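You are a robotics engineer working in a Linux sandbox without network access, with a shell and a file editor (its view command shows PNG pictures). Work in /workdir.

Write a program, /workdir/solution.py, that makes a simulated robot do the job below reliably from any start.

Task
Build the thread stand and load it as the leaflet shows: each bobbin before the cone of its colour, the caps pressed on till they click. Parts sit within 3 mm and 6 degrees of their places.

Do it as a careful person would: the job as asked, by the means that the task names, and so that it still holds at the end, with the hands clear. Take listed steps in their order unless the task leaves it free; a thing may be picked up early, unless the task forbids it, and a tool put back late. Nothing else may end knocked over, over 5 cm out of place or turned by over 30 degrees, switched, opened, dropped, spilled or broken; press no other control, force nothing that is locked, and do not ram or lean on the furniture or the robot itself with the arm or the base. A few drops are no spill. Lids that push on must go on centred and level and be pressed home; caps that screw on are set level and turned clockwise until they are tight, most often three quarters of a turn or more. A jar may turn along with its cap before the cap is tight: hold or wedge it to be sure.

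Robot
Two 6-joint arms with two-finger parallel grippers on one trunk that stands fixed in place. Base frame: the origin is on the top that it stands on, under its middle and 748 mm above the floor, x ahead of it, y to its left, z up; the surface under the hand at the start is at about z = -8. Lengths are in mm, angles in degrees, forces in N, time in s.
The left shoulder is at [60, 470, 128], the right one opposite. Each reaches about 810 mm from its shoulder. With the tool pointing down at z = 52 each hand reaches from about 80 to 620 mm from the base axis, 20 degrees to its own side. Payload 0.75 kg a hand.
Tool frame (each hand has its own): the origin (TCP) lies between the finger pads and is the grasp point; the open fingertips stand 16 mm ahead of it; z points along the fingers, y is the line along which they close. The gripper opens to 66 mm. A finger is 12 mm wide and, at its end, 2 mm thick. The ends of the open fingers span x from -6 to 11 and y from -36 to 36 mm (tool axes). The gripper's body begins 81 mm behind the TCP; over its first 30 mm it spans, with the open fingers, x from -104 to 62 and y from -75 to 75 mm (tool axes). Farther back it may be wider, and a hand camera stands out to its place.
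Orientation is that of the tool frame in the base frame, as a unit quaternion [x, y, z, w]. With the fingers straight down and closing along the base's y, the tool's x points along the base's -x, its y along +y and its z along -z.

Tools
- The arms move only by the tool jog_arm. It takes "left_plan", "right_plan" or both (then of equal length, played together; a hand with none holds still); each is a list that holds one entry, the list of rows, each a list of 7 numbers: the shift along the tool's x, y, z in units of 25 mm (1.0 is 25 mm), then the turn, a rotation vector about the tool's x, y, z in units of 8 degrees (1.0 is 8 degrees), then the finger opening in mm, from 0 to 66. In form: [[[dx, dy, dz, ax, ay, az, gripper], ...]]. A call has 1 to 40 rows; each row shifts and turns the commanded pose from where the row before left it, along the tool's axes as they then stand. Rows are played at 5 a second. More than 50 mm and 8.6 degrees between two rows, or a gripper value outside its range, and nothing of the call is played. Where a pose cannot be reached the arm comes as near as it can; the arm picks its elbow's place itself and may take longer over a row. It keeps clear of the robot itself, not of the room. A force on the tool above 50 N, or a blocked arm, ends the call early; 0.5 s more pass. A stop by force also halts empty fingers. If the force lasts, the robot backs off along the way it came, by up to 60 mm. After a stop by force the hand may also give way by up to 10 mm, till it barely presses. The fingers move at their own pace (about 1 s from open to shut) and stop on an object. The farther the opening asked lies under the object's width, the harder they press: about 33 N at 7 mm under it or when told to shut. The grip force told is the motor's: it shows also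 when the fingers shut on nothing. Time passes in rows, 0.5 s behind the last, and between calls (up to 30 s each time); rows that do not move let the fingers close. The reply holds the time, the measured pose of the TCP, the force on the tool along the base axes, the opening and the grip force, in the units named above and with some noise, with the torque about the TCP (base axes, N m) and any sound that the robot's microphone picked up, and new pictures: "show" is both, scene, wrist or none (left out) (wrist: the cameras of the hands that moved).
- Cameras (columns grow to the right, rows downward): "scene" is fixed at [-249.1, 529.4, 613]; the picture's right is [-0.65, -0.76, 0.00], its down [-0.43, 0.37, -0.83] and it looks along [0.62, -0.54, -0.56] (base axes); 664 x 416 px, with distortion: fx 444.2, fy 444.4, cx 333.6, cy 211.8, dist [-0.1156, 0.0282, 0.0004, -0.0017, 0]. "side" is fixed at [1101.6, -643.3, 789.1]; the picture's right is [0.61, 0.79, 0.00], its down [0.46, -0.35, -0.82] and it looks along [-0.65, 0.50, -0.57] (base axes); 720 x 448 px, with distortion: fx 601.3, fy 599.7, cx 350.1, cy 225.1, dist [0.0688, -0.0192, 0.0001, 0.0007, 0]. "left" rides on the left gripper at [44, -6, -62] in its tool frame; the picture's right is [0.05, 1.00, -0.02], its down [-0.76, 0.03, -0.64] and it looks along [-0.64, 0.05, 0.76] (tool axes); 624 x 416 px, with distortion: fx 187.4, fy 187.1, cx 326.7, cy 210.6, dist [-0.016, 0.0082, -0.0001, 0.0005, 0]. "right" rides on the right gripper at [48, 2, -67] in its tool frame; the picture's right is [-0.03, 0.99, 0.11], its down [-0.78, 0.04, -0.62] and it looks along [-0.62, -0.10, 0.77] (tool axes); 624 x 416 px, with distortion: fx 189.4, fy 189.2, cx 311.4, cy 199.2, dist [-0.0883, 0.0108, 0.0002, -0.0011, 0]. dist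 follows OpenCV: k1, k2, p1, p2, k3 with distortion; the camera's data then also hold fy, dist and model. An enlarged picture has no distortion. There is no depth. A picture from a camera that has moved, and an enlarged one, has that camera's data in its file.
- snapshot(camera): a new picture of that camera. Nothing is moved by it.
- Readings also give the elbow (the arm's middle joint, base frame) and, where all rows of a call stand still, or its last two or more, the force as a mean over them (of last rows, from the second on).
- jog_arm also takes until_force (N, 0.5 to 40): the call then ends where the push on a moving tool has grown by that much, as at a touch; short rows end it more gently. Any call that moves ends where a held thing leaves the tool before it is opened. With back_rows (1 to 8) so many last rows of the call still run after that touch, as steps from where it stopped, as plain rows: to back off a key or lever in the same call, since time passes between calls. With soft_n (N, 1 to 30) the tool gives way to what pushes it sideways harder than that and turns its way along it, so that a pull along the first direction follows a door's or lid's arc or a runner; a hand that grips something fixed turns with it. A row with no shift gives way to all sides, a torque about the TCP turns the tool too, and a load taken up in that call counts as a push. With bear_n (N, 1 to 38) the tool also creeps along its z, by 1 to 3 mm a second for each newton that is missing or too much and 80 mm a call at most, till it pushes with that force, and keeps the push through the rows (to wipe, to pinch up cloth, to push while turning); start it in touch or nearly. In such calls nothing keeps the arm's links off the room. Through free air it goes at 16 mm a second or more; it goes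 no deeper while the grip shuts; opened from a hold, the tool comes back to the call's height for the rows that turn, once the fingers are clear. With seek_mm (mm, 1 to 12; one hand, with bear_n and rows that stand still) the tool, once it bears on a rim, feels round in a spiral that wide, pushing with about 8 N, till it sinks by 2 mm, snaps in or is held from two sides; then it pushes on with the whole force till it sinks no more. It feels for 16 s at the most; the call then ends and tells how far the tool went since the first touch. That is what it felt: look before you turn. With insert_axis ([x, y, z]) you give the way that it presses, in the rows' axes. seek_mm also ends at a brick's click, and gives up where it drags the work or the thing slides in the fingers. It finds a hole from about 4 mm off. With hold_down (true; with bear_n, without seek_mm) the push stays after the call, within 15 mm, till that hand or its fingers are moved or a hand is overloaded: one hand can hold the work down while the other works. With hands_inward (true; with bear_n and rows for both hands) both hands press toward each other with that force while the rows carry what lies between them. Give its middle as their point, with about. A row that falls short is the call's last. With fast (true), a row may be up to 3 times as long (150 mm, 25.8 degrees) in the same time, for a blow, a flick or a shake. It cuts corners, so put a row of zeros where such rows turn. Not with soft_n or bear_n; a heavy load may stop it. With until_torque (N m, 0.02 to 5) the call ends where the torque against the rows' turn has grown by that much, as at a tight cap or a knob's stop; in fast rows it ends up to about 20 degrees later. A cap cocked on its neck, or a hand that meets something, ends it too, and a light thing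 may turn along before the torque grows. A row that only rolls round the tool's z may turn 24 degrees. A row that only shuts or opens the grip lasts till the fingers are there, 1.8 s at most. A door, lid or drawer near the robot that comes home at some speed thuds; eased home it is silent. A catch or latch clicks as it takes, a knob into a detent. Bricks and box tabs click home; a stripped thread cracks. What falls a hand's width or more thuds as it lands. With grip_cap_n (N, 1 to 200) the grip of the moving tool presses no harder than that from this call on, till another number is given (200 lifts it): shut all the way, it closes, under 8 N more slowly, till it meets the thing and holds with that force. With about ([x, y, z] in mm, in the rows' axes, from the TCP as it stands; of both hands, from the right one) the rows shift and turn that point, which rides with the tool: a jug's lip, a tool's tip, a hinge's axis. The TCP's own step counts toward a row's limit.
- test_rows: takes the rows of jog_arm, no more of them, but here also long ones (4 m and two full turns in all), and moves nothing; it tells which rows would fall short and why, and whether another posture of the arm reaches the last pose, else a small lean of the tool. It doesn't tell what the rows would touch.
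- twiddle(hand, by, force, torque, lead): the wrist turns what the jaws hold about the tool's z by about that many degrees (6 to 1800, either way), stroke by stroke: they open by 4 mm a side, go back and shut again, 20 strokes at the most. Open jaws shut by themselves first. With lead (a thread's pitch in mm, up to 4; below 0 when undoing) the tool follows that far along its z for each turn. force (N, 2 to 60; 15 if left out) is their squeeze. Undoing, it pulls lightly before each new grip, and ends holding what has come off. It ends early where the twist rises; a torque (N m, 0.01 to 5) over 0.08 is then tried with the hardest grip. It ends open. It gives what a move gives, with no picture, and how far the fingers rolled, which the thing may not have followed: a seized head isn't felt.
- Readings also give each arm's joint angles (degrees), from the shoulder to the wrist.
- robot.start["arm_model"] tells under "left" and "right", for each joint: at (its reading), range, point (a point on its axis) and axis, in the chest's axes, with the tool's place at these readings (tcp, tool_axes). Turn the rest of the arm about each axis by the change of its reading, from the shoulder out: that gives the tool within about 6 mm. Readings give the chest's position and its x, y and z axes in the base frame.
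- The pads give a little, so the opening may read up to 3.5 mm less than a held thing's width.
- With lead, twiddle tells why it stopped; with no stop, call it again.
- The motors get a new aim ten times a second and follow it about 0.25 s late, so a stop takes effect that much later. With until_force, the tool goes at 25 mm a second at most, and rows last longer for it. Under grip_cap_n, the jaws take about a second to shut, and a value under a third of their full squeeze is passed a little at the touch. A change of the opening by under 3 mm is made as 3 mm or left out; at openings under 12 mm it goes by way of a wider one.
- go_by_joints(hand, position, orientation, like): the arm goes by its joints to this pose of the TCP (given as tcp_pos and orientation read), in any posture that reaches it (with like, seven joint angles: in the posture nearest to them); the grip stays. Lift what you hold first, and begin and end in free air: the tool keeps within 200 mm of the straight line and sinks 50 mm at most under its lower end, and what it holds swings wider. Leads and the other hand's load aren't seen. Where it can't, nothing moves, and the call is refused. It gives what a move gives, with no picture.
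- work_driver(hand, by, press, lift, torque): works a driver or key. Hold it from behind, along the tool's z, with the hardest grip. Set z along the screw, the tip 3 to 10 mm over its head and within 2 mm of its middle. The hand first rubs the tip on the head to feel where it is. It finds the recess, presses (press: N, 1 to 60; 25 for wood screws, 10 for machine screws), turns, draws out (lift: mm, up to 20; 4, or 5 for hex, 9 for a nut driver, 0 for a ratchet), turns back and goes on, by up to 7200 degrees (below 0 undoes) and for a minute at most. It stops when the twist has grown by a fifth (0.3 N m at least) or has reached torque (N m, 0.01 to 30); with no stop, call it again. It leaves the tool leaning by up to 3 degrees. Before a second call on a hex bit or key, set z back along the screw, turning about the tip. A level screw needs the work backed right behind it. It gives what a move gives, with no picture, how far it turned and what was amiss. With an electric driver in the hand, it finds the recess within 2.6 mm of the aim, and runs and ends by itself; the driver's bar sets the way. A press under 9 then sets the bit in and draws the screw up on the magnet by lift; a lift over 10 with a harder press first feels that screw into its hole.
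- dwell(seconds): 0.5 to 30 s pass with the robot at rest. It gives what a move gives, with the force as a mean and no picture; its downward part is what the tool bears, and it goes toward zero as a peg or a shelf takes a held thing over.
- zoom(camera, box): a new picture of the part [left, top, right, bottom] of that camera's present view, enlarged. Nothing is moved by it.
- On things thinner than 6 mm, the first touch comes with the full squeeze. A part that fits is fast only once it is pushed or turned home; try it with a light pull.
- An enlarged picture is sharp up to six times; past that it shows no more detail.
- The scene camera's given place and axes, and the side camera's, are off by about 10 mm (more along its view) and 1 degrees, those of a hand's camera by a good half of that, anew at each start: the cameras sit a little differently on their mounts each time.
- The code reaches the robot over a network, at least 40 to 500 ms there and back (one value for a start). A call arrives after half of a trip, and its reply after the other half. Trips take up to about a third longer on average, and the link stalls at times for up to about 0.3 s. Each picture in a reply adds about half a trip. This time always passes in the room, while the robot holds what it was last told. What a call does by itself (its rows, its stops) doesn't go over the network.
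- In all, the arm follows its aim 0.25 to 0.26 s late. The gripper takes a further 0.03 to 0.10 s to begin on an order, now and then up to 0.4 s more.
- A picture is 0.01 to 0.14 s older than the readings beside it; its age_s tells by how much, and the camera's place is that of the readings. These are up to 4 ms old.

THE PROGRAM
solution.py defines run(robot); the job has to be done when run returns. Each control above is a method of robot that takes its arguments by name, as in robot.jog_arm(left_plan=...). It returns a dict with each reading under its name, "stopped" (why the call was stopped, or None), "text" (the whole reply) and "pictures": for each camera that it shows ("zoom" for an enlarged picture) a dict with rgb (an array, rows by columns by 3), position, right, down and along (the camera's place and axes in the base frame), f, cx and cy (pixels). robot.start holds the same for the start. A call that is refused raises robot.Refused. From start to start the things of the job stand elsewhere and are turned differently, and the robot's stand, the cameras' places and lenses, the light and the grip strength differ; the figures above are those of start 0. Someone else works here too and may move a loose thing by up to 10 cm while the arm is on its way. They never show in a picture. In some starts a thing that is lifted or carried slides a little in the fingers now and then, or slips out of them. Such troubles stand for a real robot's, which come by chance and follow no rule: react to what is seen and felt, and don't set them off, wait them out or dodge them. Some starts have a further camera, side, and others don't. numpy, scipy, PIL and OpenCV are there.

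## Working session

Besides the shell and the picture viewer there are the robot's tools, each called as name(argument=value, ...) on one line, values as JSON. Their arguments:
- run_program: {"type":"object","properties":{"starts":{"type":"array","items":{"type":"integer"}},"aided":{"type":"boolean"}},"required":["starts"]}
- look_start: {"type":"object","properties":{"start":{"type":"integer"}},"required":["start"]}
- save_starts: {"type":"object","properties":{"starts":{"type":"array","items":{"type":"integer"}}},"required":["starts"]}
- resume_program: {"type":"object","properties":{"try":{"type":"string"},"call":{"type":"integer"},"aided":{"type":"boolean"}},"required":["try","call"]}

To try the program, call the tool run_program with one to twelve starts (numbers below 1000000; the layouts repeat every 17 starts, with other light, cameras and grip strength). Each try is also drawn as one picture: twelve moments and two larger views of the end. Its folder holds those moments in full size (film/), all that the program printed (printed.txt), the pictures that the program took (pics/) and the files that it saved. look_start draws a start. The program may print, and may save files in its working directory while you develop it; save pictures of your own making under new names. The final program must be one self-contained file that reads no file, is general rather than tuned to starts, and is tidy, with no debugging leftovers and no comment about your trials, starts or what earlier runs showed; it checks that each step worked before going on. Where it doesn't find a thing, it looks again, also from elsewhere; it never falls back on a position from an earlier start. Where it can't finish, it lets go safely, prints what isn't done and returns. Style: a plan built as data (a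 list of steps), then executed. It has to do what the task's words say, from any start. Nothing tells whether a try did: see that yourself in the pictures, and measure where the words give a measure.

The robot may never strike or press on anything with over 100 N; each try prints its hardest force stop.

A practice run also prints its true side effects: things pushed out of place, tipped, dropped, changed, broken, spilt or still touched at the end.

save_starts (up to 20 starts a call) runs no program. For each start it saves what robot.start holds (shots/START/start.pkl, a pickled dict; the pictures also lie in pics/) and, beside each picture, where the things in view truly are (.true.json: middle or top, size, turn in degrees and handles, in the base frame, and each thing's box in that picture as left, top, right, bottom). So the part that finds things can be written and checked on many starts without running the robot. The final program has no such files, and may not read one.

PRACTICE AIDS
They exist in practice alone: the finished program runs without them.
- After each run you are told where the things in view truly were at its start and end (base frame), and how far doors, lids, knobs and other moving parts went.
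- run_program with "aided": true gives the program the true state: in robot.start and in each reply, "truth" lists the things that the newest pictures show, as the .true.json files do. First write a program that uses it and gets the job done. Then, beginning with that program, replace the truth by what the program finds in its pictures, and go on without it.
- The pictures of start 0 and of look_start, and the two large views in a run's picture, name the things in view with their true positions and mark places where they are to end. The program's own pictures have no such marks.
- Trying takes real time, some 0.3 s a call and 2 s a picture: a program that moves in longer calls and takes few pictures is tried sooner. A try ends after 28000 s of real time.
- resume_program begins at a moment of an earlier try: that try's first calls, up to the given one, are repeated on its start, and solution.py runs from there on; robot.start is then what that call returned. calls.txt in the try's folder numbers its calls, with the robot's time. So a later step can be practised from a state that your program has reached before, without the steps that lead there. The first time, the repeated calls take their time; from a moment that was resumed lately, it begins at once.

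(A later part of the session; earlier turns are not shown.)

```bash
                unsteady = (lean == 0) == (part.kind in ("pin", "mast"))
                if risk(points, np.full(len(points), 6.0), others) == 0:
                    yield costs[best] + 3 * unsteady, pose
            costs[norm(spots - spots[best], axis=1) < 70] = np.inf

    def relay(self, part, goal, depth, limit):
        """A pose to put the part down in for a better grip, and the transfer to it; or None."""
        def surcharge(rest, leeway_left):
            onward = self.transfer(part, rest, goal, depth, min(leeway_left, 8))
            righting = rest[2, 2] - part.pose[2, 2] > 0.5
            later = onward.cost if onward else 8 if righting else np.inf
            first = self.transfer(part, part.pose, rest, 0, leeway_left - later)
            return (first.cost + later, (rest, first)) if first else (np.inf, None)

        return cheapest(self.rests(part, goal[:3, 3]), surcharge, limit)[1]
''',
'''def grasps(part):
    """The ways to grip a part, as (cost, the tool's pose in the part's frame)."""''','''def grasps(part, upright):
    """The ways to grip a part that is to end upright or not, as (cost, the tool's pose in its frame)."""''',
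'range(-65, 86, 10)','range(-95, 96, 10)',
'''            yield 0.3 * rank + ((tilt - hold.tilt) / 45) ** 2, shift''','''            askew = tilt - hold.tilt if upright else abs(tilt) - 90
            yield 0.3 * rank + (askew / 45) ** 2, shift''',
'''            grasp = shift(z=height * part.shape.scale) @ turn("y", 180 - tilt) @ shift(-3.5, 0, -hold.ahead)
''','''            grasp = pointing(height * part.shape.scale * UP, hold.heading, tilt) @ shift(-3.5, 0, -hold.ahead)
''','"width heights ahead tilt")','"width heights ahead tilt heading", defaults=[0])','Hold(18, (7,), 11, 5)','Hold(18, (7,), 11, 5, 90)','(76, 58)','(76, 58, 44)',
"the tool's best tilt against it","the tool's best tilt and its heading against it",
'''    return [pose @ turn("z", bearing(pose[2]) + spin) for spin in (0, 180)]''','''    ends = [pose] + [pose @ shift(z=shape.height) @ turn("x", 180)] * shape.reversible
    return [end @ turn("z", bearing(end[2]) + spin) for end in ends for spin in (0, 180, 20, -20, 160, 200)]''',
'''                points = np.vstack([carry(tool @ load.pose, load.shape.points[::3]) for tool in across])
                danger += risk(points, np.full(len(points), 16.0), bodies)
''','''                danger += load_risk(tools, load, bodies, 5) + load_risk(across, load, bodies, 24)
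''','''def strain(''','''def load_risk(tools, load, bodies, room):
    """The risk for a body that the hand holds at all these poses."""
    points = np.vstack([carry(tool @ load.pose, load.shape.points[::2]) for tool in tools])
    return risk(points, np.full(len(points), room), bodies)


def strain(''')
sub('10','''    @cached_property
    def lying(self):''','''    @cached_property
    def reversible(self):
        radii = np.vstack(self.sections)[:, 0]
        return bool((radii == radii[::-1]).all())

    @cached_property
    def lying(self):''','''PITCH = np.array''','''def resting(shape, place, lean, yaw):
    """The pose of a shape that rests with its middle over a place."""
    pose = turn("z", yaw) @ turn("y", lean) @ shift(*-shape.middle)
    return shift(*place - carry(pose, shape.corners)[:, 2].min() * UP) @ pose


PITCH = np.array''')
sub('40','''                rest = turn("z", yaw) @ turn("y", lean) @ shift(*-shape.middle)
                pose = shift(*tile - carry(rest, shape.corners)[:, 2].min() * UP) @ rest
''','''                pose = resting(shape, tile, lean, yaw)
''')
EOF
cat > ../src/55_lookout.py <<'EOF'
# ----------------------------------------------------------------------------- looking about

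# The left hand's views of the stand for calibration: place, heading, tilt and finger opening.
CALIBRATION_VIEWS = [
    ((0, 150, 210), -75, 0, 66), ((-130, 60, 190), -20, 5, 50), ((20, 190, 145), -110, 15, 66),
    ((-50, 60, 120), -60, 22, 40), ((-110, 230, 145), -60, 35, 66), ((10, 150, 170), -135, -10, 66),
    ((-90, 130, 220), -45, 0, 66), ((-120, 10, 160), -5, 10, 50), ((0, 100, 150), -90, 10, 66),
]
# The places, in the tray's frame, that a survey looks at: first a quick round, then a thorough one.
QUICK_ROUND = [(x, y) for y in (320, -320) for x in (-110, -20, 70, 190)]
THOROUGH_ROUND = [(x, y) for y in (420, 230, 60, -60, -230, -420) for x in (-130, 30, 190)
                  if x < 190 or abs(y) > 200]


def around(points, margin):
    """Points that enclose the given ones with a margin."""
    return (np.reshape(points, (-1, 1, 3)) + margin * np.vstack([np.eye(3), -np.eye(3)])).reshape(-1, 3)


class Workshop:
    """Both arms and what they know of the table: moving about, calibrating and finding things."""

    def __init__(self, robot):
        self.calibration = Calibration()
        self.arms = [Arm(robot, name, self.calibration) for name in ("left", "right")]
        self.scene = self.planner = None
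        self.busy = None        # the arm that is not parked

    @staticmethod
    def parking(arm):
        return pointing((270, arm.side * 420, 230), -arm.side * 12, 0)

    def travel(self, arm, goal, load=None):
        """Takes a hand to a pose in free air, once the other one is out of the way."""
        if self.busy is not arm:
            self.park()
        self.busy = arm
        arm.follow(self.planner.route(arm, goal, load) if self.planner else [arm.posture(goal)])

    def park(self):
        if self.busy:
            self.travel(self.busy, self.parking(self.busy))
            self.busy = None

    def calibrate(self):
        """Finds the stand and learns each arm's errors from it. Gives the (arm, picture) pairs."""
        calibration, stand, seen = self.calibration, kit(1.0)["stand"], []
        for arm in self.arms:
            count = 0
            for (x, y, z), heading, tilt, opening in CALIBRATION_VIEWS:
                tool = calibration.stand() @ pointing((x, arm.side * y, z), arm.side * heading, tilt)
                if count == 6 or arm.posture(tool) is None:
                    continue
                arm.order = opening
                self.travel(arm, tool)
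                picture = arm.look()
                arm.observe_fingers(picture)
                starts = [inv(picture.pose) @ guess for guess in plate_guesses(picture, calibration.stand())]
                poses = (arm.observe(picture, stand, calibration.stand, 8, 0.75, start=start)
                         for start in [None] * (count > 2) + starts)
                pose = next((pose for pose in poses if pose is not None), None)
                if pose is None:
                    continue
                seen.append((arm, picture, pose))
                count += 1
                if count % 3 == 0:      # the first views were weighed at a poor estimate
                    calibration.forget()
                    for other, picture, pose in seen:
                        other.observe_fingers(other.register(picture))
                        other.observe(picture, stand, calibration.stand, 2, 0.7, start=pose)
            note("calibrated", arm.name, count, calibration.state[:4], calibration.errors(arm.index)[:6])
            if count < 3:
                raise Trouble("the stand is not found")
        calibration.centre_tray()
        calibration.fix_scale()
        self.scene = Scene(calibration)
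        self.planner = Planner(self.scene, self.arms)
        return [(arm, picture) for arm, picture, _ in seen]

    def view(self, points, height, bias=0.0, slant=25.0, arm=None, load=None):
        """Takes a picture of the points from a height over the stand's top. Gives (arm, picture).

        The camera looks away from its arm's shoulder, turned by the bias as far as it can.
        """
        place, options = points.mean(0), []
        eye_z = self.calibration.stand()[2, 3] + height
        for hand_used, swing, tilt in itertools.product([arm] if arm else self.arms, spread(100, 20), (0, 15, 30)):
            heading = bearing(place - hand_used.shoulder) + swing
            steep = max(slant, tilt + 20)
            eye = place + (eye_z - place[2]) * carry(turn("z", heading), (-np.tan(np.radians(steep)), 0, 1))
            tool = pointing(eye, heading, tilt) @ shift(*-hand_used.lens_pose()[:3, 3])
            cost = ((swing - bias) / 60) ** 2 + abs(tilt + 25 - slant) / 30 + 0.3 * (hand_used is not self.busy)
            options.append((cost + strain(hand_used, [tool]), (hand_used, tool)))
        obstacles = self.scene.obstacles()
        _, best = cheapest(options, lambda option, _: (price(hand_risk(option[1:], 66, obstacles, 15)), option))
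        if best is None:
            raise Trouble("no hand can look there")
        arm, tool = best
        if not load:
            arm.order = 66
        self.travel(arm, tool, load)
        return arm, arm.look(points)

    def survey(self, places, bias, views=()):
        """Looks at these places on and beside the tray. Gives the pictures."""
        scene, calibration, views = self.scene, self.calibration, list(views)
        for x, y in places:
            area = carry(calibration.tray(), lattice((x - 90, x + 120), (y - 170, y + 170), (-25, 30)))
            with contextlib.suppress(Trouble):
                views.append(self.view(area, 245, bias * np.sign(y), 20))
        for arm, picture in views:
            arm.observe(picture, scene.shapes["landmarks"], calibration.tray, 5, 0.6, [scene.fixture("stand")])
        return [arm.register(picture) for arm, picture in views]

    def identify(self, pictures, tiles, kinds):
        """Finds lost parts of these kinds in the pictures; what is doubtful gets a close look."""
        scene, refuted = self.scene, []

        def claimant(sighting):
            return next((part for part in scene.parts if part.pose is None and part.kind == sighting.kind
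                         and part.colour in sighting.colours), None)

        found = []
        for tipped, least in ((False, 0.62), (True, 0.48)):
            found += scene.sightings({part.kind for part in scene.parts if part.pose is None} & kinds,
                                     pictures, tiles, tipped)
            found.sort(key=lambda sighting: -sighting.support)
            while found and found[0].support > least and len(refuted) < 6:
                sighting = found.pop(0)
                body = Body(scene.shapes[sighting.kind], sighting.pose)
                if not claimant(sighting) or scene.taken(sighting) or any(
                        kind == sighting.kind and norm(middle - body.middle) < 5 and axis @ body.pose[:3, 2] > 0.98
                        for kind, middle, axis in refuted):
                    continue
                first = sighting.support
                if sighting.support < 0.76 or tipped:
                    with contextlib.suppress(Trouble):
                        _, picture = self.view(around(body.corners, 22), 190, -30)
                        sighting = scene.judge(sighting.kind, sighting.pose, [picture], 14)
                if sighting.support > 0.64 and claimant(sighting) and not scene.taken(sighting):
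                    note("found", claimant(sighting), first, sighting.support, (inv(self.calibration.tray()) @ sighting.pose)[:3, 3], sighting.pose[2, 2])
                    claimant(sighting).pose = sighting.pose
                else:
                    note("refuted", sighting.kind, first, sighting.support, sighting.colours, (inv(self.calibration.tray()) @ sighting.pose)[:3, 3], sighting.pose[2, 2])
                    refuted.append((sighting.kind, body.middle, body.pose[:3, 2]))

    def take_stock(self, views):
        """Finds all the parts."""
        scene, pictures = self.scene, self.survey(QUICK_ROUND, 25, views)
        self.identify(pictures, scene.tiles((-150, -90), (-30, 30)), {"bar"})
        sides = np.vstack([scene.tiles((-200, 330), ys) for ys in ((130, 520), (-520, -130))])
        self.identify(pictures, sides, set(HOLDS) - {"bar"})
        self.search()

    def search(self, near=None):
        """Finds lost parts again: first near a place, then all over the table."""
        scene = self.scene
        rounds = [(THOROUGH_ROUND, bias, (-260, 340), (-570, 570)) for bias in (-15, 40)]
        if near is not None:
            x, y, _ = carry(inv(self.calibration.tray()), near)
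            rounds.insert(0, ([(x - 50, y), (x + 50, y)], 0, (x - 150, x + 150), (y - 150, y + 150)))
        for places, bias, xs, ys in rounds:
            if all(part.pose is not None for part in scene.parts):
                break
            note("search", len(places), [str(part) for part in scene.parts if part.pose is None])
            pictures = self.survey(places, bias)
            if len(places) == 2:
                pictures += self.survey(places[:1], 50)
            scene.forget_moved(pictures)
            self.identify(pictures, scene.tiles(xs, ys), set(HOLDS))

    def find_stand(self, arm=None, load=None):
        """Finds the stand again, which may have been moved."""
        calibration, stand = self.calibration, self.scene.fixture("stand")
        for bias in (0, 40, -40):
            arm, picture = self.view(around(stand.corners, 80), 280, bias, 28, arm, load)
            match = seek(picture, stand, 120, 30)
            note("find stand", match.support, offset(inv(stand.pose) @ match.pose))
            if match.support > 0.55:
                calibration.loosen_stand(50)
                arm.observe(picture, stand.shape, calibration.stand, 4, 0.5, start=inv(picture.pose) @ match.pose)
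                return
        raise Trouble("the stand is not found")

    def read_leaflet(self):
        """The stations' colours, left to right, as the leaflet's view from above shows them."""
        scene, leaflet = self.scene, self.scene.leaflet
        for y, bias in ((-80, -25), (40, -40), (-180, -10), (-80, -45)):
            area = carry(self.calibration.tray(), lattice((160, 230), (y - 150, y + 150), (-28, 55)))
            _, picture = self.view(area, 200, bias, 45, self.arms[1])
            match = seek(picture, leaflet, 140, 24)
            note("leaflet", match.support, match.count, offset(inv(leaflet.pose) @ match.pose))
            if match.support < 0.7 or match.count < 100:
                continue
            scene.leaflet = Body(leaflet.shape, match.pose)
            discs = [scene.scale * carry(DRAWING, ring(6.5, 0, 12, PEG_X, y)[:, :3]) for y in PITCH]
            colours = [paint([picture], carry(match.pose, disc))[-1] for disc in discs]
            note("leaflet", colours)
            if sorted(colours) == sorted(COLOURS):
                return colours
        raise Trouble("the leaflet cannot be read")
EOF
cat > ../src/60_job.py <<'EOF'
# --------------------------------------------------------------------------------------- job

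# A step seats one part: its foot's place on the stand, how far it slides home, the pushes (N) to
# try on it, and the body that it goes on or into, with that body's place.
Step = namedtuple("Step", "kind colour seat depth pushes target target_place")


def build_plan(colours):
    """The leaflet's steps, for the stations' colours from left to right."""
    stations, light, firm, origin = list(zip(colours, PITCH)), (3, 12), (10, 22, 32), (0, 0, 0)
    mast = (SOCKET_X, 0, SOCKET - 20)
    return [
        *(Step("bobbin", colour, (PEG_X, y, 0), 14, light, "peg", (PEG_X, y, 0)) for colour, y in stations),
        *(Step("pin", "grey", (HOLE_X, y, -14), 14, firm, "stand", origin) for y in PITCH[::-1]),
        *(Step("cone", colour, (HOLE_X, y, 4), 80, light, "pin", (HOLE_X, y, -14)) for colour, y in stations),
        *(Step("cap", "grey", (HOLE_X, y, 71), 13, (18, 30, 38), "pin", (HOLE_X, y, -14)) for y in PITCH[::-1]),
        Step("mast", "steel", mast, 20, firm, "socket", origin),
        Step("bar", "teal", (SOCKET_X, 0, SOCKET + 68), 14, firm, "mast", mast),
    ]


def aligned(shape, pose, like):
    """The part's pose, turned about its axis as near to another as its shape allows."""
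    if pose[:3, 2] @ like[:3, 2] < 0 and shape.reversible:
        pose = pose @ shift(z=shape.height) @ turn("x", 180)
    spin = bearing((inv(pose) @ like)[:3, 1]) - 90
    return pose @ turn("z", spin if isinstance(shape, Lathe) else 180 * round(spin / 180))


class Handling:
    """One hand's dealing with one part, from taking it to letting it go."""

    def __init__(self, workshop, part, transfer):
        self.workshop, self.scene, self.calibration = workshop, workshop.scene, workshop.calibration
        self.part, self.arm, self.transfer = part, transfer.arm, transfer
        self.load = Body(part.shape, inv(transfer.grasp))       # the part in the tool's frame
        self.width = HOLDS[part.kind].width * self.scene.scale

    @property
    def held(self):
        return Body(self.part.shape, self.arm.tool() @ self.load.pose)

    def close_in(self, tools, point):
        """Goes through these poses in turn, steering a point of the tool."""
        self.arm.glide(*tools[:2])
        for start, goal in zip(tools[1:], tools[2:]):
            note("      off", (carry(self.arm.tool(), point) - carry(start, point)))
            self.arm.steer(start, goal, point)

    def pick(self):
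        """Takes the part after a last look at it, and lifts it."""
        arm, part, (_, _, grasp, planned, opening) = self.arm, self.part, self.transfer
        back = stand_off(part.shape, grasp)
        arm.order = opening
        self.workshop.travel(arm, planned @ back)
        sighting = self.scene.judge(part.kind, part.pose, [arm.look(around(part.body.corners, 18))], 14, part)
        note("pick", part, arm.name, self.transfer.cost, sighting.support, offset(inv(part.pose) @ sighting.pose)[:3], "tilt", 180 - angle(grasp[:3, 2], UP), grasp[2, 0] < 0)
        if sighting.support < 0.58 or part.colour not in sighting.colours:
            raise Trouble("it is not where it was seen")
        part.pose = sighting.pose
        tool = aligned(part.shape, part.pose, planned @ inv(grasp)) @ grasp
        self.close_in([tool @ shift(z=-gap) for gap in (-back[2, 3] - 4, 15, 6, 0)], PADS)
        note("  at", offset(inv(tool) @ arm.tool())[:3])
        arm.grip(0)
        if abs(arm.opening + 1.5 - self.width) > 4.5:
            note("  width", arm.opening, self.width)
            arm.grip(opening)
            arm.glide(tool @ back)
            raise Trouble("the fingers missed it")
        part.pose = None
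        arm.glide(shift(z=30) @ arm.tool())

    def measure(self, picture):
        """Finds the part in the fingers, where it may have slid or swung. Tells if it showed."""
        (shape, pose), tool = self.held, self.arm.tool()
        pads, blockers = tool @ shift(*PADS), self.scene.blockers()
        picture.fingers = Body(fingers(self.arm.opening + 4), picture.fingers.pose)
        slides, found = lattice(spread(20, 1), [0], spread(24, 1)), []
        for swing in spread(30, 200 / shape.radius):
            swung = pads @ turn("y", swing) @ inv(pads) @ pose
            moves = slides @ tool[:3, :3].T
            scores = scan([picture], Body(shape, swung), moves, 0.8, blockers)
            scores -= 0.002 * (norm(slides, axis=1) + abs(swing))
            found.append((scores.max(), shift(*moves[scores.argmax()]) @ swung))
        starts = [pose] + [start for _, start in sorted(found, key=lambda entry: -entry[0])[:3]]
        doubt = leeway(2, 0.5, 2, 0.7, 2, 0.7)
        matches = [fit(picture, Body(shape, start), pads, doubt, 2.5, blockers) for start in starts]
        best = max(matches, key=lambda match: match.support + 0.03 * (match is matches[0]))
        note("  load", best.support, best.count, offset(inv(pose) @ best.pose))
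        if best.support > 0.65:
            self.load = Body(shape, inv(tool) @ best.pose)
        return best.support > 0.65

    def placing(self, pose, depth):
        """The tool's pose for putting the part there as it is now held."""
        _, tool = self.workshop.planner.placing(self.arm, self.part, pose, depth, inv(self.load.pose))
        if tool is None:
            raise Trouble("the hand cannot put it there")
        return tool

    def line_up(self, step, other_side):
        """Holds the part beside its seat and measures both. Gives the seat's pose, or None."""
        arm, scene, calibration = self.arm, self.scene, self.calibration
        depth, obstacles = step.depth * scene.scale, scene.obstacles()
        over = shift(z=depth + 20) @ self.placing(calibration.stand() @ scene.scaled(*step.seat), depth)

        def awkwardness(tool):
            way = [shift(z=z) @ tool for z in (0, 25, 50)] + [over]
            return strain(arm, [tool]) + 5 * (hand_risk(way, arm.opening, obstacles, 4)
                                              + load_risk(way, self.load, obstacles, 8))

        sides = [(sign * (1 - 2 * other_side) * 0.2, sign * (self.width / 2 + 16)) for sign in (-1, 1)]
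        options = [(cost, over @ shift(y=y)) for cost, y in sides + [(0.8, 0)]]
        self.workshop.travel(arm, min(options, key=lambda entry: entry[0] + awkwardness(entry[1]))[1], self.load)

        calibration.loosen_stand(1.5)
        before = calibration.stand()
        picture, blockers = arm.look(), [self.held, *scene.blockers()[1:]]
        stand_seen = any(arm.observe(picture, scene.shapes["stand"], calibration.stand, reach, 0.7, blockers)
                         is not None for reach in (4, 12))
        seat = calibration.stand() @ scene.scaled(*step.seat)
        mouth = carry(seat, depth * UP)
        near = self.held.corners if step.kind != "bar" else around(self.held.middle, 35)
        picture = arm.look(np.vstack([around(near, 10), around([mouth, mouth - 20 * UP], 18)]))
        load_seen = self.measure(picture)
        target = Body(scene.shapes[step.target], calibration.stand() @ scene.scaled(*step.target_place))
        blockers = [body for body in scene.blockers()[1:]
                    if body.shape is not target.shape or norm(body.middle - target.middle) > 5]
        match = fit(picture, target, shift(*mouth), leeway(1, 1, 1, 0.3, 0.3, 0.3), 3, [self.held, *blockers])
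        note("  target", match.support, match.count, match.step[:3], "stand", stand_seen, offset(inv(before) @ calibration.stand())[[0, 1, 5]])
        if match.support > 0.6:
            seat = shift(*match.step[:3]) @ seat
        elif not stand_seen:
            self.workshop.find_stand(arm, self.load)
            return None
        return seat if load_seen and angle(self.held.pose[:3, 2], UP) < 8 else None

    def enter(self, seat, depth):
        """Lowers the part into the mouth of its seat. Gives the tool's pose for seating it, or None."""
        arm, foot = self.arm, self.load.pose[:3, 3]
        goal = aligned(self.part.shape, seat, self.held.pose) @ inv(self.load.pose)
        tools = [shift(z=depth + gap) @ goal for gap in (21, 12, 8, 5, 2.5, -10)]
        self.close_in(tools[:-1], foot)
        before = self.held.pose[:3, 3] - seat[:3, 3] - depth * UP
        arm.steer(*tools[-2:], foot, 2)
        note("  peck", before, self.held.pose[:3, 3] - seat[:3, 3] - depth * UP, arm.force)
        if self.held.pose[2, 3] - seat[2, 3] > depth - 5:
            arm.glide(shift(z=22) @ arm.tool())
            return None
        tools = [shift(z=z) @ goal for z in np.linspace(depth - 10, -0.5, 2 + int(depth / 30))]
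        for start, end in zip(tools, tools[1:]):
            arm.steer(start, end, foot, 5)
        return goal

    def miss(self, seat):
        """Looks how far the held part is off its seat, sideways and upward."""
        self.measure(self.arm.look(around(self.held.corners, 15)))
        x, y, z = self.held.pose[:3, 3] - seat[:3, 3]
        note("  miss", np.array([x, y, z]), angle(self.held.pose[:3, 2], UP))
        return np.hypot(x, y), z

    def seat(self, step):
        """Puts the held part on its seat, pushes it home and lets go."""
        arm, depth = self.arm, step.depth * self.scene.scale
        for attempt, (x, y) in enumerate([(0, 0)] * 3 + list(ring(1.5, 0, 5)[[0, 2, 4, 1, 3], :2])):
            seat = self.line_up(step, attempt % 2)
            arm.clicked = False
            if seat is None or self.enter(shift(x, y) @ seat, depth) is None:
                continue
            aside, high = self.miss(seat)
            if aside < 5 and high < 9:
                break
            arm.glide(shift(z=depth + 15) @ arm.tool())
        else:
            raise Trouble("it does not go onto its seat")
        for force in step.pushes:
            arm.press(self.load.pose[:3, 3], force)
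            if arm.clicked or step.kind != "cap" and self.held.pose[2, 3] - seat[2, 3] < 2.5:
                break
        note("  home", self.held.pose[:3, 3] - seat[:3, 3], arm.clicked)
        self.part.seat = self.scene.scaled(*step.seat)
        self.let_go()

    def put_down(self, rest):
        """Sets the held part down in this pose."""
        tool = self.placing(rest, 0)
        self.workshop.travel(self.arm, shift(z=30) @ tool, self.load)
        self.measure(self.arm.look(around(self.held.corners, 15)))
        tool = aligned(self.part.shape, rest, self.held.pose) @ inv(self.load.pose)
        self.close_in([shift(z=gap) @ tool for gap in (24, 12, 4, -1.5)], PADS)
        self.part.pose = rest
        self.let_go()

    def let_go(self):
        self.arm.grip(self.width + 11)
        self.arm.glide(self.arm.tool() @ stand_off(self.part.shape, inv(self.load.pose)))


class Job(Workshop):
    """Carries out the steps, each until it is seen to have worked."""

    def choose(self, step):
        """The part for a step, the transfer for it, and the pose to put it down in on the way, or None."""
        scene, planner = self.scene, self.planner
        seat = self.calibration.stand() @ scene.scaled(*step.seat)
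        parts = [part for part in scene.parts if (part.kind, part.colour) == (step.kind, step.colour)
                 and part.seat is None and part.pose is not None]
        if not parts:
            self.search()
            raise Trouble("it is not found")
        best, limit = None, 12.0
        for part in sorted(parts, key=lambda part: -part.pose[2, 2]):
            transfer = planner.transfer(part, part.pose, seat, step.depth, limit)
            if transfer:
                best, limit = (part, transfer, None), transfer.cost
        for part in parts if limit > 5 else ():
            relay = planner.relay(part, seat, step.depth, limit - 0.5 if best else 20)
            if relay:
                return part, relay[1], relay[0]
        if best is None:
            raise Trouble("no hand can bring it")
        return best

    def sits(self, part, picture):
        """Whether the picture shows the part on its seat."""
        seat = self.calibration.stand() @ part.seat
        sighting = self.scene.judge(part.kind, seat, [picture], 5, part)
        miss = offset(inv(seat) @ sighting.pose)
        note("  sits", part, sighting.support, miss)
        return sighting.support > 0.55 and norm(miss[:2]) < 4.5 and abs(miss[2]) < 4.5

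    def recover(self, handling):
        """After a mishap: frees the hand, draws it back and finds the part again."""
        arm, part = handling.arm, handling.part
        near = handling.held.middle if part.pose is None else part.body.middle
        for _, rest in sorted(self.planner.rests(part, near), key=lambda entry: entry[0]):
            with contextlib.suppress(Trouble):
                if arm.holding:
                    handling.put_down(rest)
                    return
        arm.grip(max(arm.order, handling.width + 11))
        part.pose = part.seat = None
        self.search(near)

    def carry_out(self, step):
        """Makes one try at a step. Tells whether the part now sits."""
        part, transfer, rest = self.choose(step)
        handling = Handling(self, part, transfer)
        try:
            handling.pick()
            if rest is not None:
                note("  relay", (inv(self.calibration.tray()) @ rest)[:3, 2:].T.ravel())
                handling.put_down(rest)
                return False
            handling.seat(step)
            if not self.sits(part, transfer.arm.look(around(Body(part.shape, self.calibration.stand() @ part.seat).corners, 18))):
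                raise Trouble("it does not sit on its seat")
        except Trouble as trouble:
            note("TROUBLE", part, trouble)
            self.recover(handling)
            raise
        return True


def run(robot):
    job = Job(robot)
    views = job.calibrate()
    plan = build_plan(job.read_leaflet())
    job.take_stock(views)
    for step in plan:
        for _ in range(5):
            try:
                if job.carry_out(step):
                    break
            except Trouble as trouble:
                print(f"{step.colour} {step.kind}: {trouble}"[:90])
        else:
            print("not done", step[:3])
    job.park()
EOF
python3 - <<'EOF'
from ed import sub
sub('10','    lying = 90.0\n','    lying, reversible = 90.0, False\n','FINGER_EDGES = [','PADS = np.array([3.5, 0.0, 8.0])       # the middle of the grip\nFINGER_EDGES = [')
sub('40',('    def judge(self','    def sightings'),'''    def judge(self, kind, pose, pictures, reach=5, without=None):
        """Fits a candidate in the best picture of it, and tries the result in the next best."""
        shape, blockers, matches = self.shapes[kind], self.blockers(without), []
        views = self.best_views(pictures, carry(pose, shape.middle), 2) or pictures[:1]
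        turning = 0 if isinstance(shape, Lathe) and abs(pose[2, 2]) > 0.99 else reach
        for picture in views:
            matches.append(seek(picture, Body(shape, pose), reach, turning, blockers))
            pose = matches[0].pose
        counts = np.array([match.count for match in matches])
        support = counts @ [match.support for match in matches] / (counts.sum() + 6)
        return Sighting(kind, pose, support, paint(views, carry(pose, shape.inside), blockers))

    def forget_moved(self, pictures):
        """Counts as lost the loose parts whose places these pictures show without them."""
        for part in self.parts:
            if part.pose is not None and part.seat is None:
                corners, blockers = part.body.corners, self.blockers(part)
                views = [picture for picture in pictures if picture.shows(corners, blockers).mean() > 0.7]
                if views and self.judge(part.kind, part.pose, views, 8, part).support < 0.5:
                    note("gone", part)
                    part.pose = None

''')
sub('/workdir/dev/log.py','(q.pose,q.seated)','(q.pose,q.seat)')
EOF
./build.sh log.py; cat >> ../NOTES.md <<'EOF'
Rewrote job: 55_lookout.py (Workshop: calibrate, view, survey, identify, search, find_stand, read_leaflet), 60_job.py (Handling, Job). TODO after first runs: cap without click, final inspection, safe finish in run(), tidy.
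EOF
cat > t9.py <<'EOF'
from t2 import *
def one(run):
    L,cal,A,sc,P=setup(run); t0=time.time()
    if not P['leaflet']: return run
    p=P['leaflet'][0]; m=seek(p,sc.leaflet,140,24)
    discs=[sc.scale*carry(DRAWING,ring(6.5,0,12,PEG_X,y)[:,:3]) for y in PITCH]
    return f"{run[-3:]} {time.time()-t0:.0f}s {m.support:.2f} {m.count} {offset(inv(sc.leaflet.pose)@m.pose).round(0)} {[paint([p],carry(m.pose,d))[-1] for d in discs]}"
for o in Pool(2).imap(one,RUNS): print(o)
EOF
OMP_NUM_THREADS=1 python3 t9.py
```

```text
multiprocessing.pool.RemoteTraceback: 
"""
Traceback (most recent call last):
  File "/workdir/dev/t9.py", line 3, in one
    L,cal,A,sc,P=setup(run); t0=time.time()
                 ~~~~~^^^^^
  File "/workdir/dev/t2.py", line 7, in setup
    L=load(run); cal,A=recal(L); cal.fix_scale(); sc=Scene(cal)
                       ~~~~~^^^
  File "/workdir/dev/lp.py", line 34, in recal
    E=pics(L); cal,A=rig(L); st=E[-1]['state']; st=st.copy() if len(st)==48 else np.r_[st[:5],st[[0,1,3]],st[5:]]; cal.state=st.copy(); stand=kit(1)['stand']; lm=furnishings(1)['landmarks']; o=''
                     ~~~^^^
  File "/workdir/dev/lp.py", line 18, in rig
    cal=Calibration(); r=FakeRobot(L[0]['r']); return cal,{n:Arm(r,n,cal) for n in('left','right')}
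                                                             ~~~^^^^^^^^^
  File "/workdir/dev/sol.py", line 652, in __init__
    robot.go_by_joints(hand=name, position=start[name + "_tcp_pos"],
    ^^^^^^^^^^^^^^^^^^
AttributeError: 'FakeRobot' object has no attribute 'go_by_joints'
"""

The above exception was the direct cause of the following exception:

Traceback (most recent call last):
  File "/workdir/dev/t9.py", line 8, in <module>
    for o in Pool(2).imap(one,RUNS): print(o)
             ~~~~~~~~~~~~^^^^^^^^^^
AttributeError: 'FakeRobot' object has no attribute 'go_by_joints'
```

```bash
cd /workdir && wc -l src/*.py && ls dev runs
```

```text
   17 src/00_head.py
  280 src/10_geometry.py
  246 src/20_vision.py
  314 src/30_arm.py
  149 src/40_scene.py
  234 src/50_planner.py
  201 src/55_lookout.py
  279 src/60_job.py
 1720 total
dev:
ba0.pkl
ba0.py
ba1.py
ba2.py
build.sh
cal.py
col.pkl
common.py
dims.py
dims2.py
e1.py
e2.py
e3.py
ed.py
exp0.py
fing0.py
fing1.py
fr.py
log.py
lp.py
m1.py
m2.py
m3.py
m4.py
mont.py
sol.py
survey.py
t1.py
t2.py
t3.py
t4.py
t5.py
t6.py
t7.py
t8.py
t9.py
v.py
v2.py

runs:
002_start1
003_start0
005_start0
005_start5
006_start0
007_start0
008_start3
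009_start3
010_start13
011_start102
011_start103
011_start104
011_start105
011_start106
011_start107
011_start108
011_start109
011_start110
012_start111
012_start112
012_start113
012_start114
012_start115
012_start116
012_start117
012_start118
013_start102
013_start107
013_start110
014_start107
```

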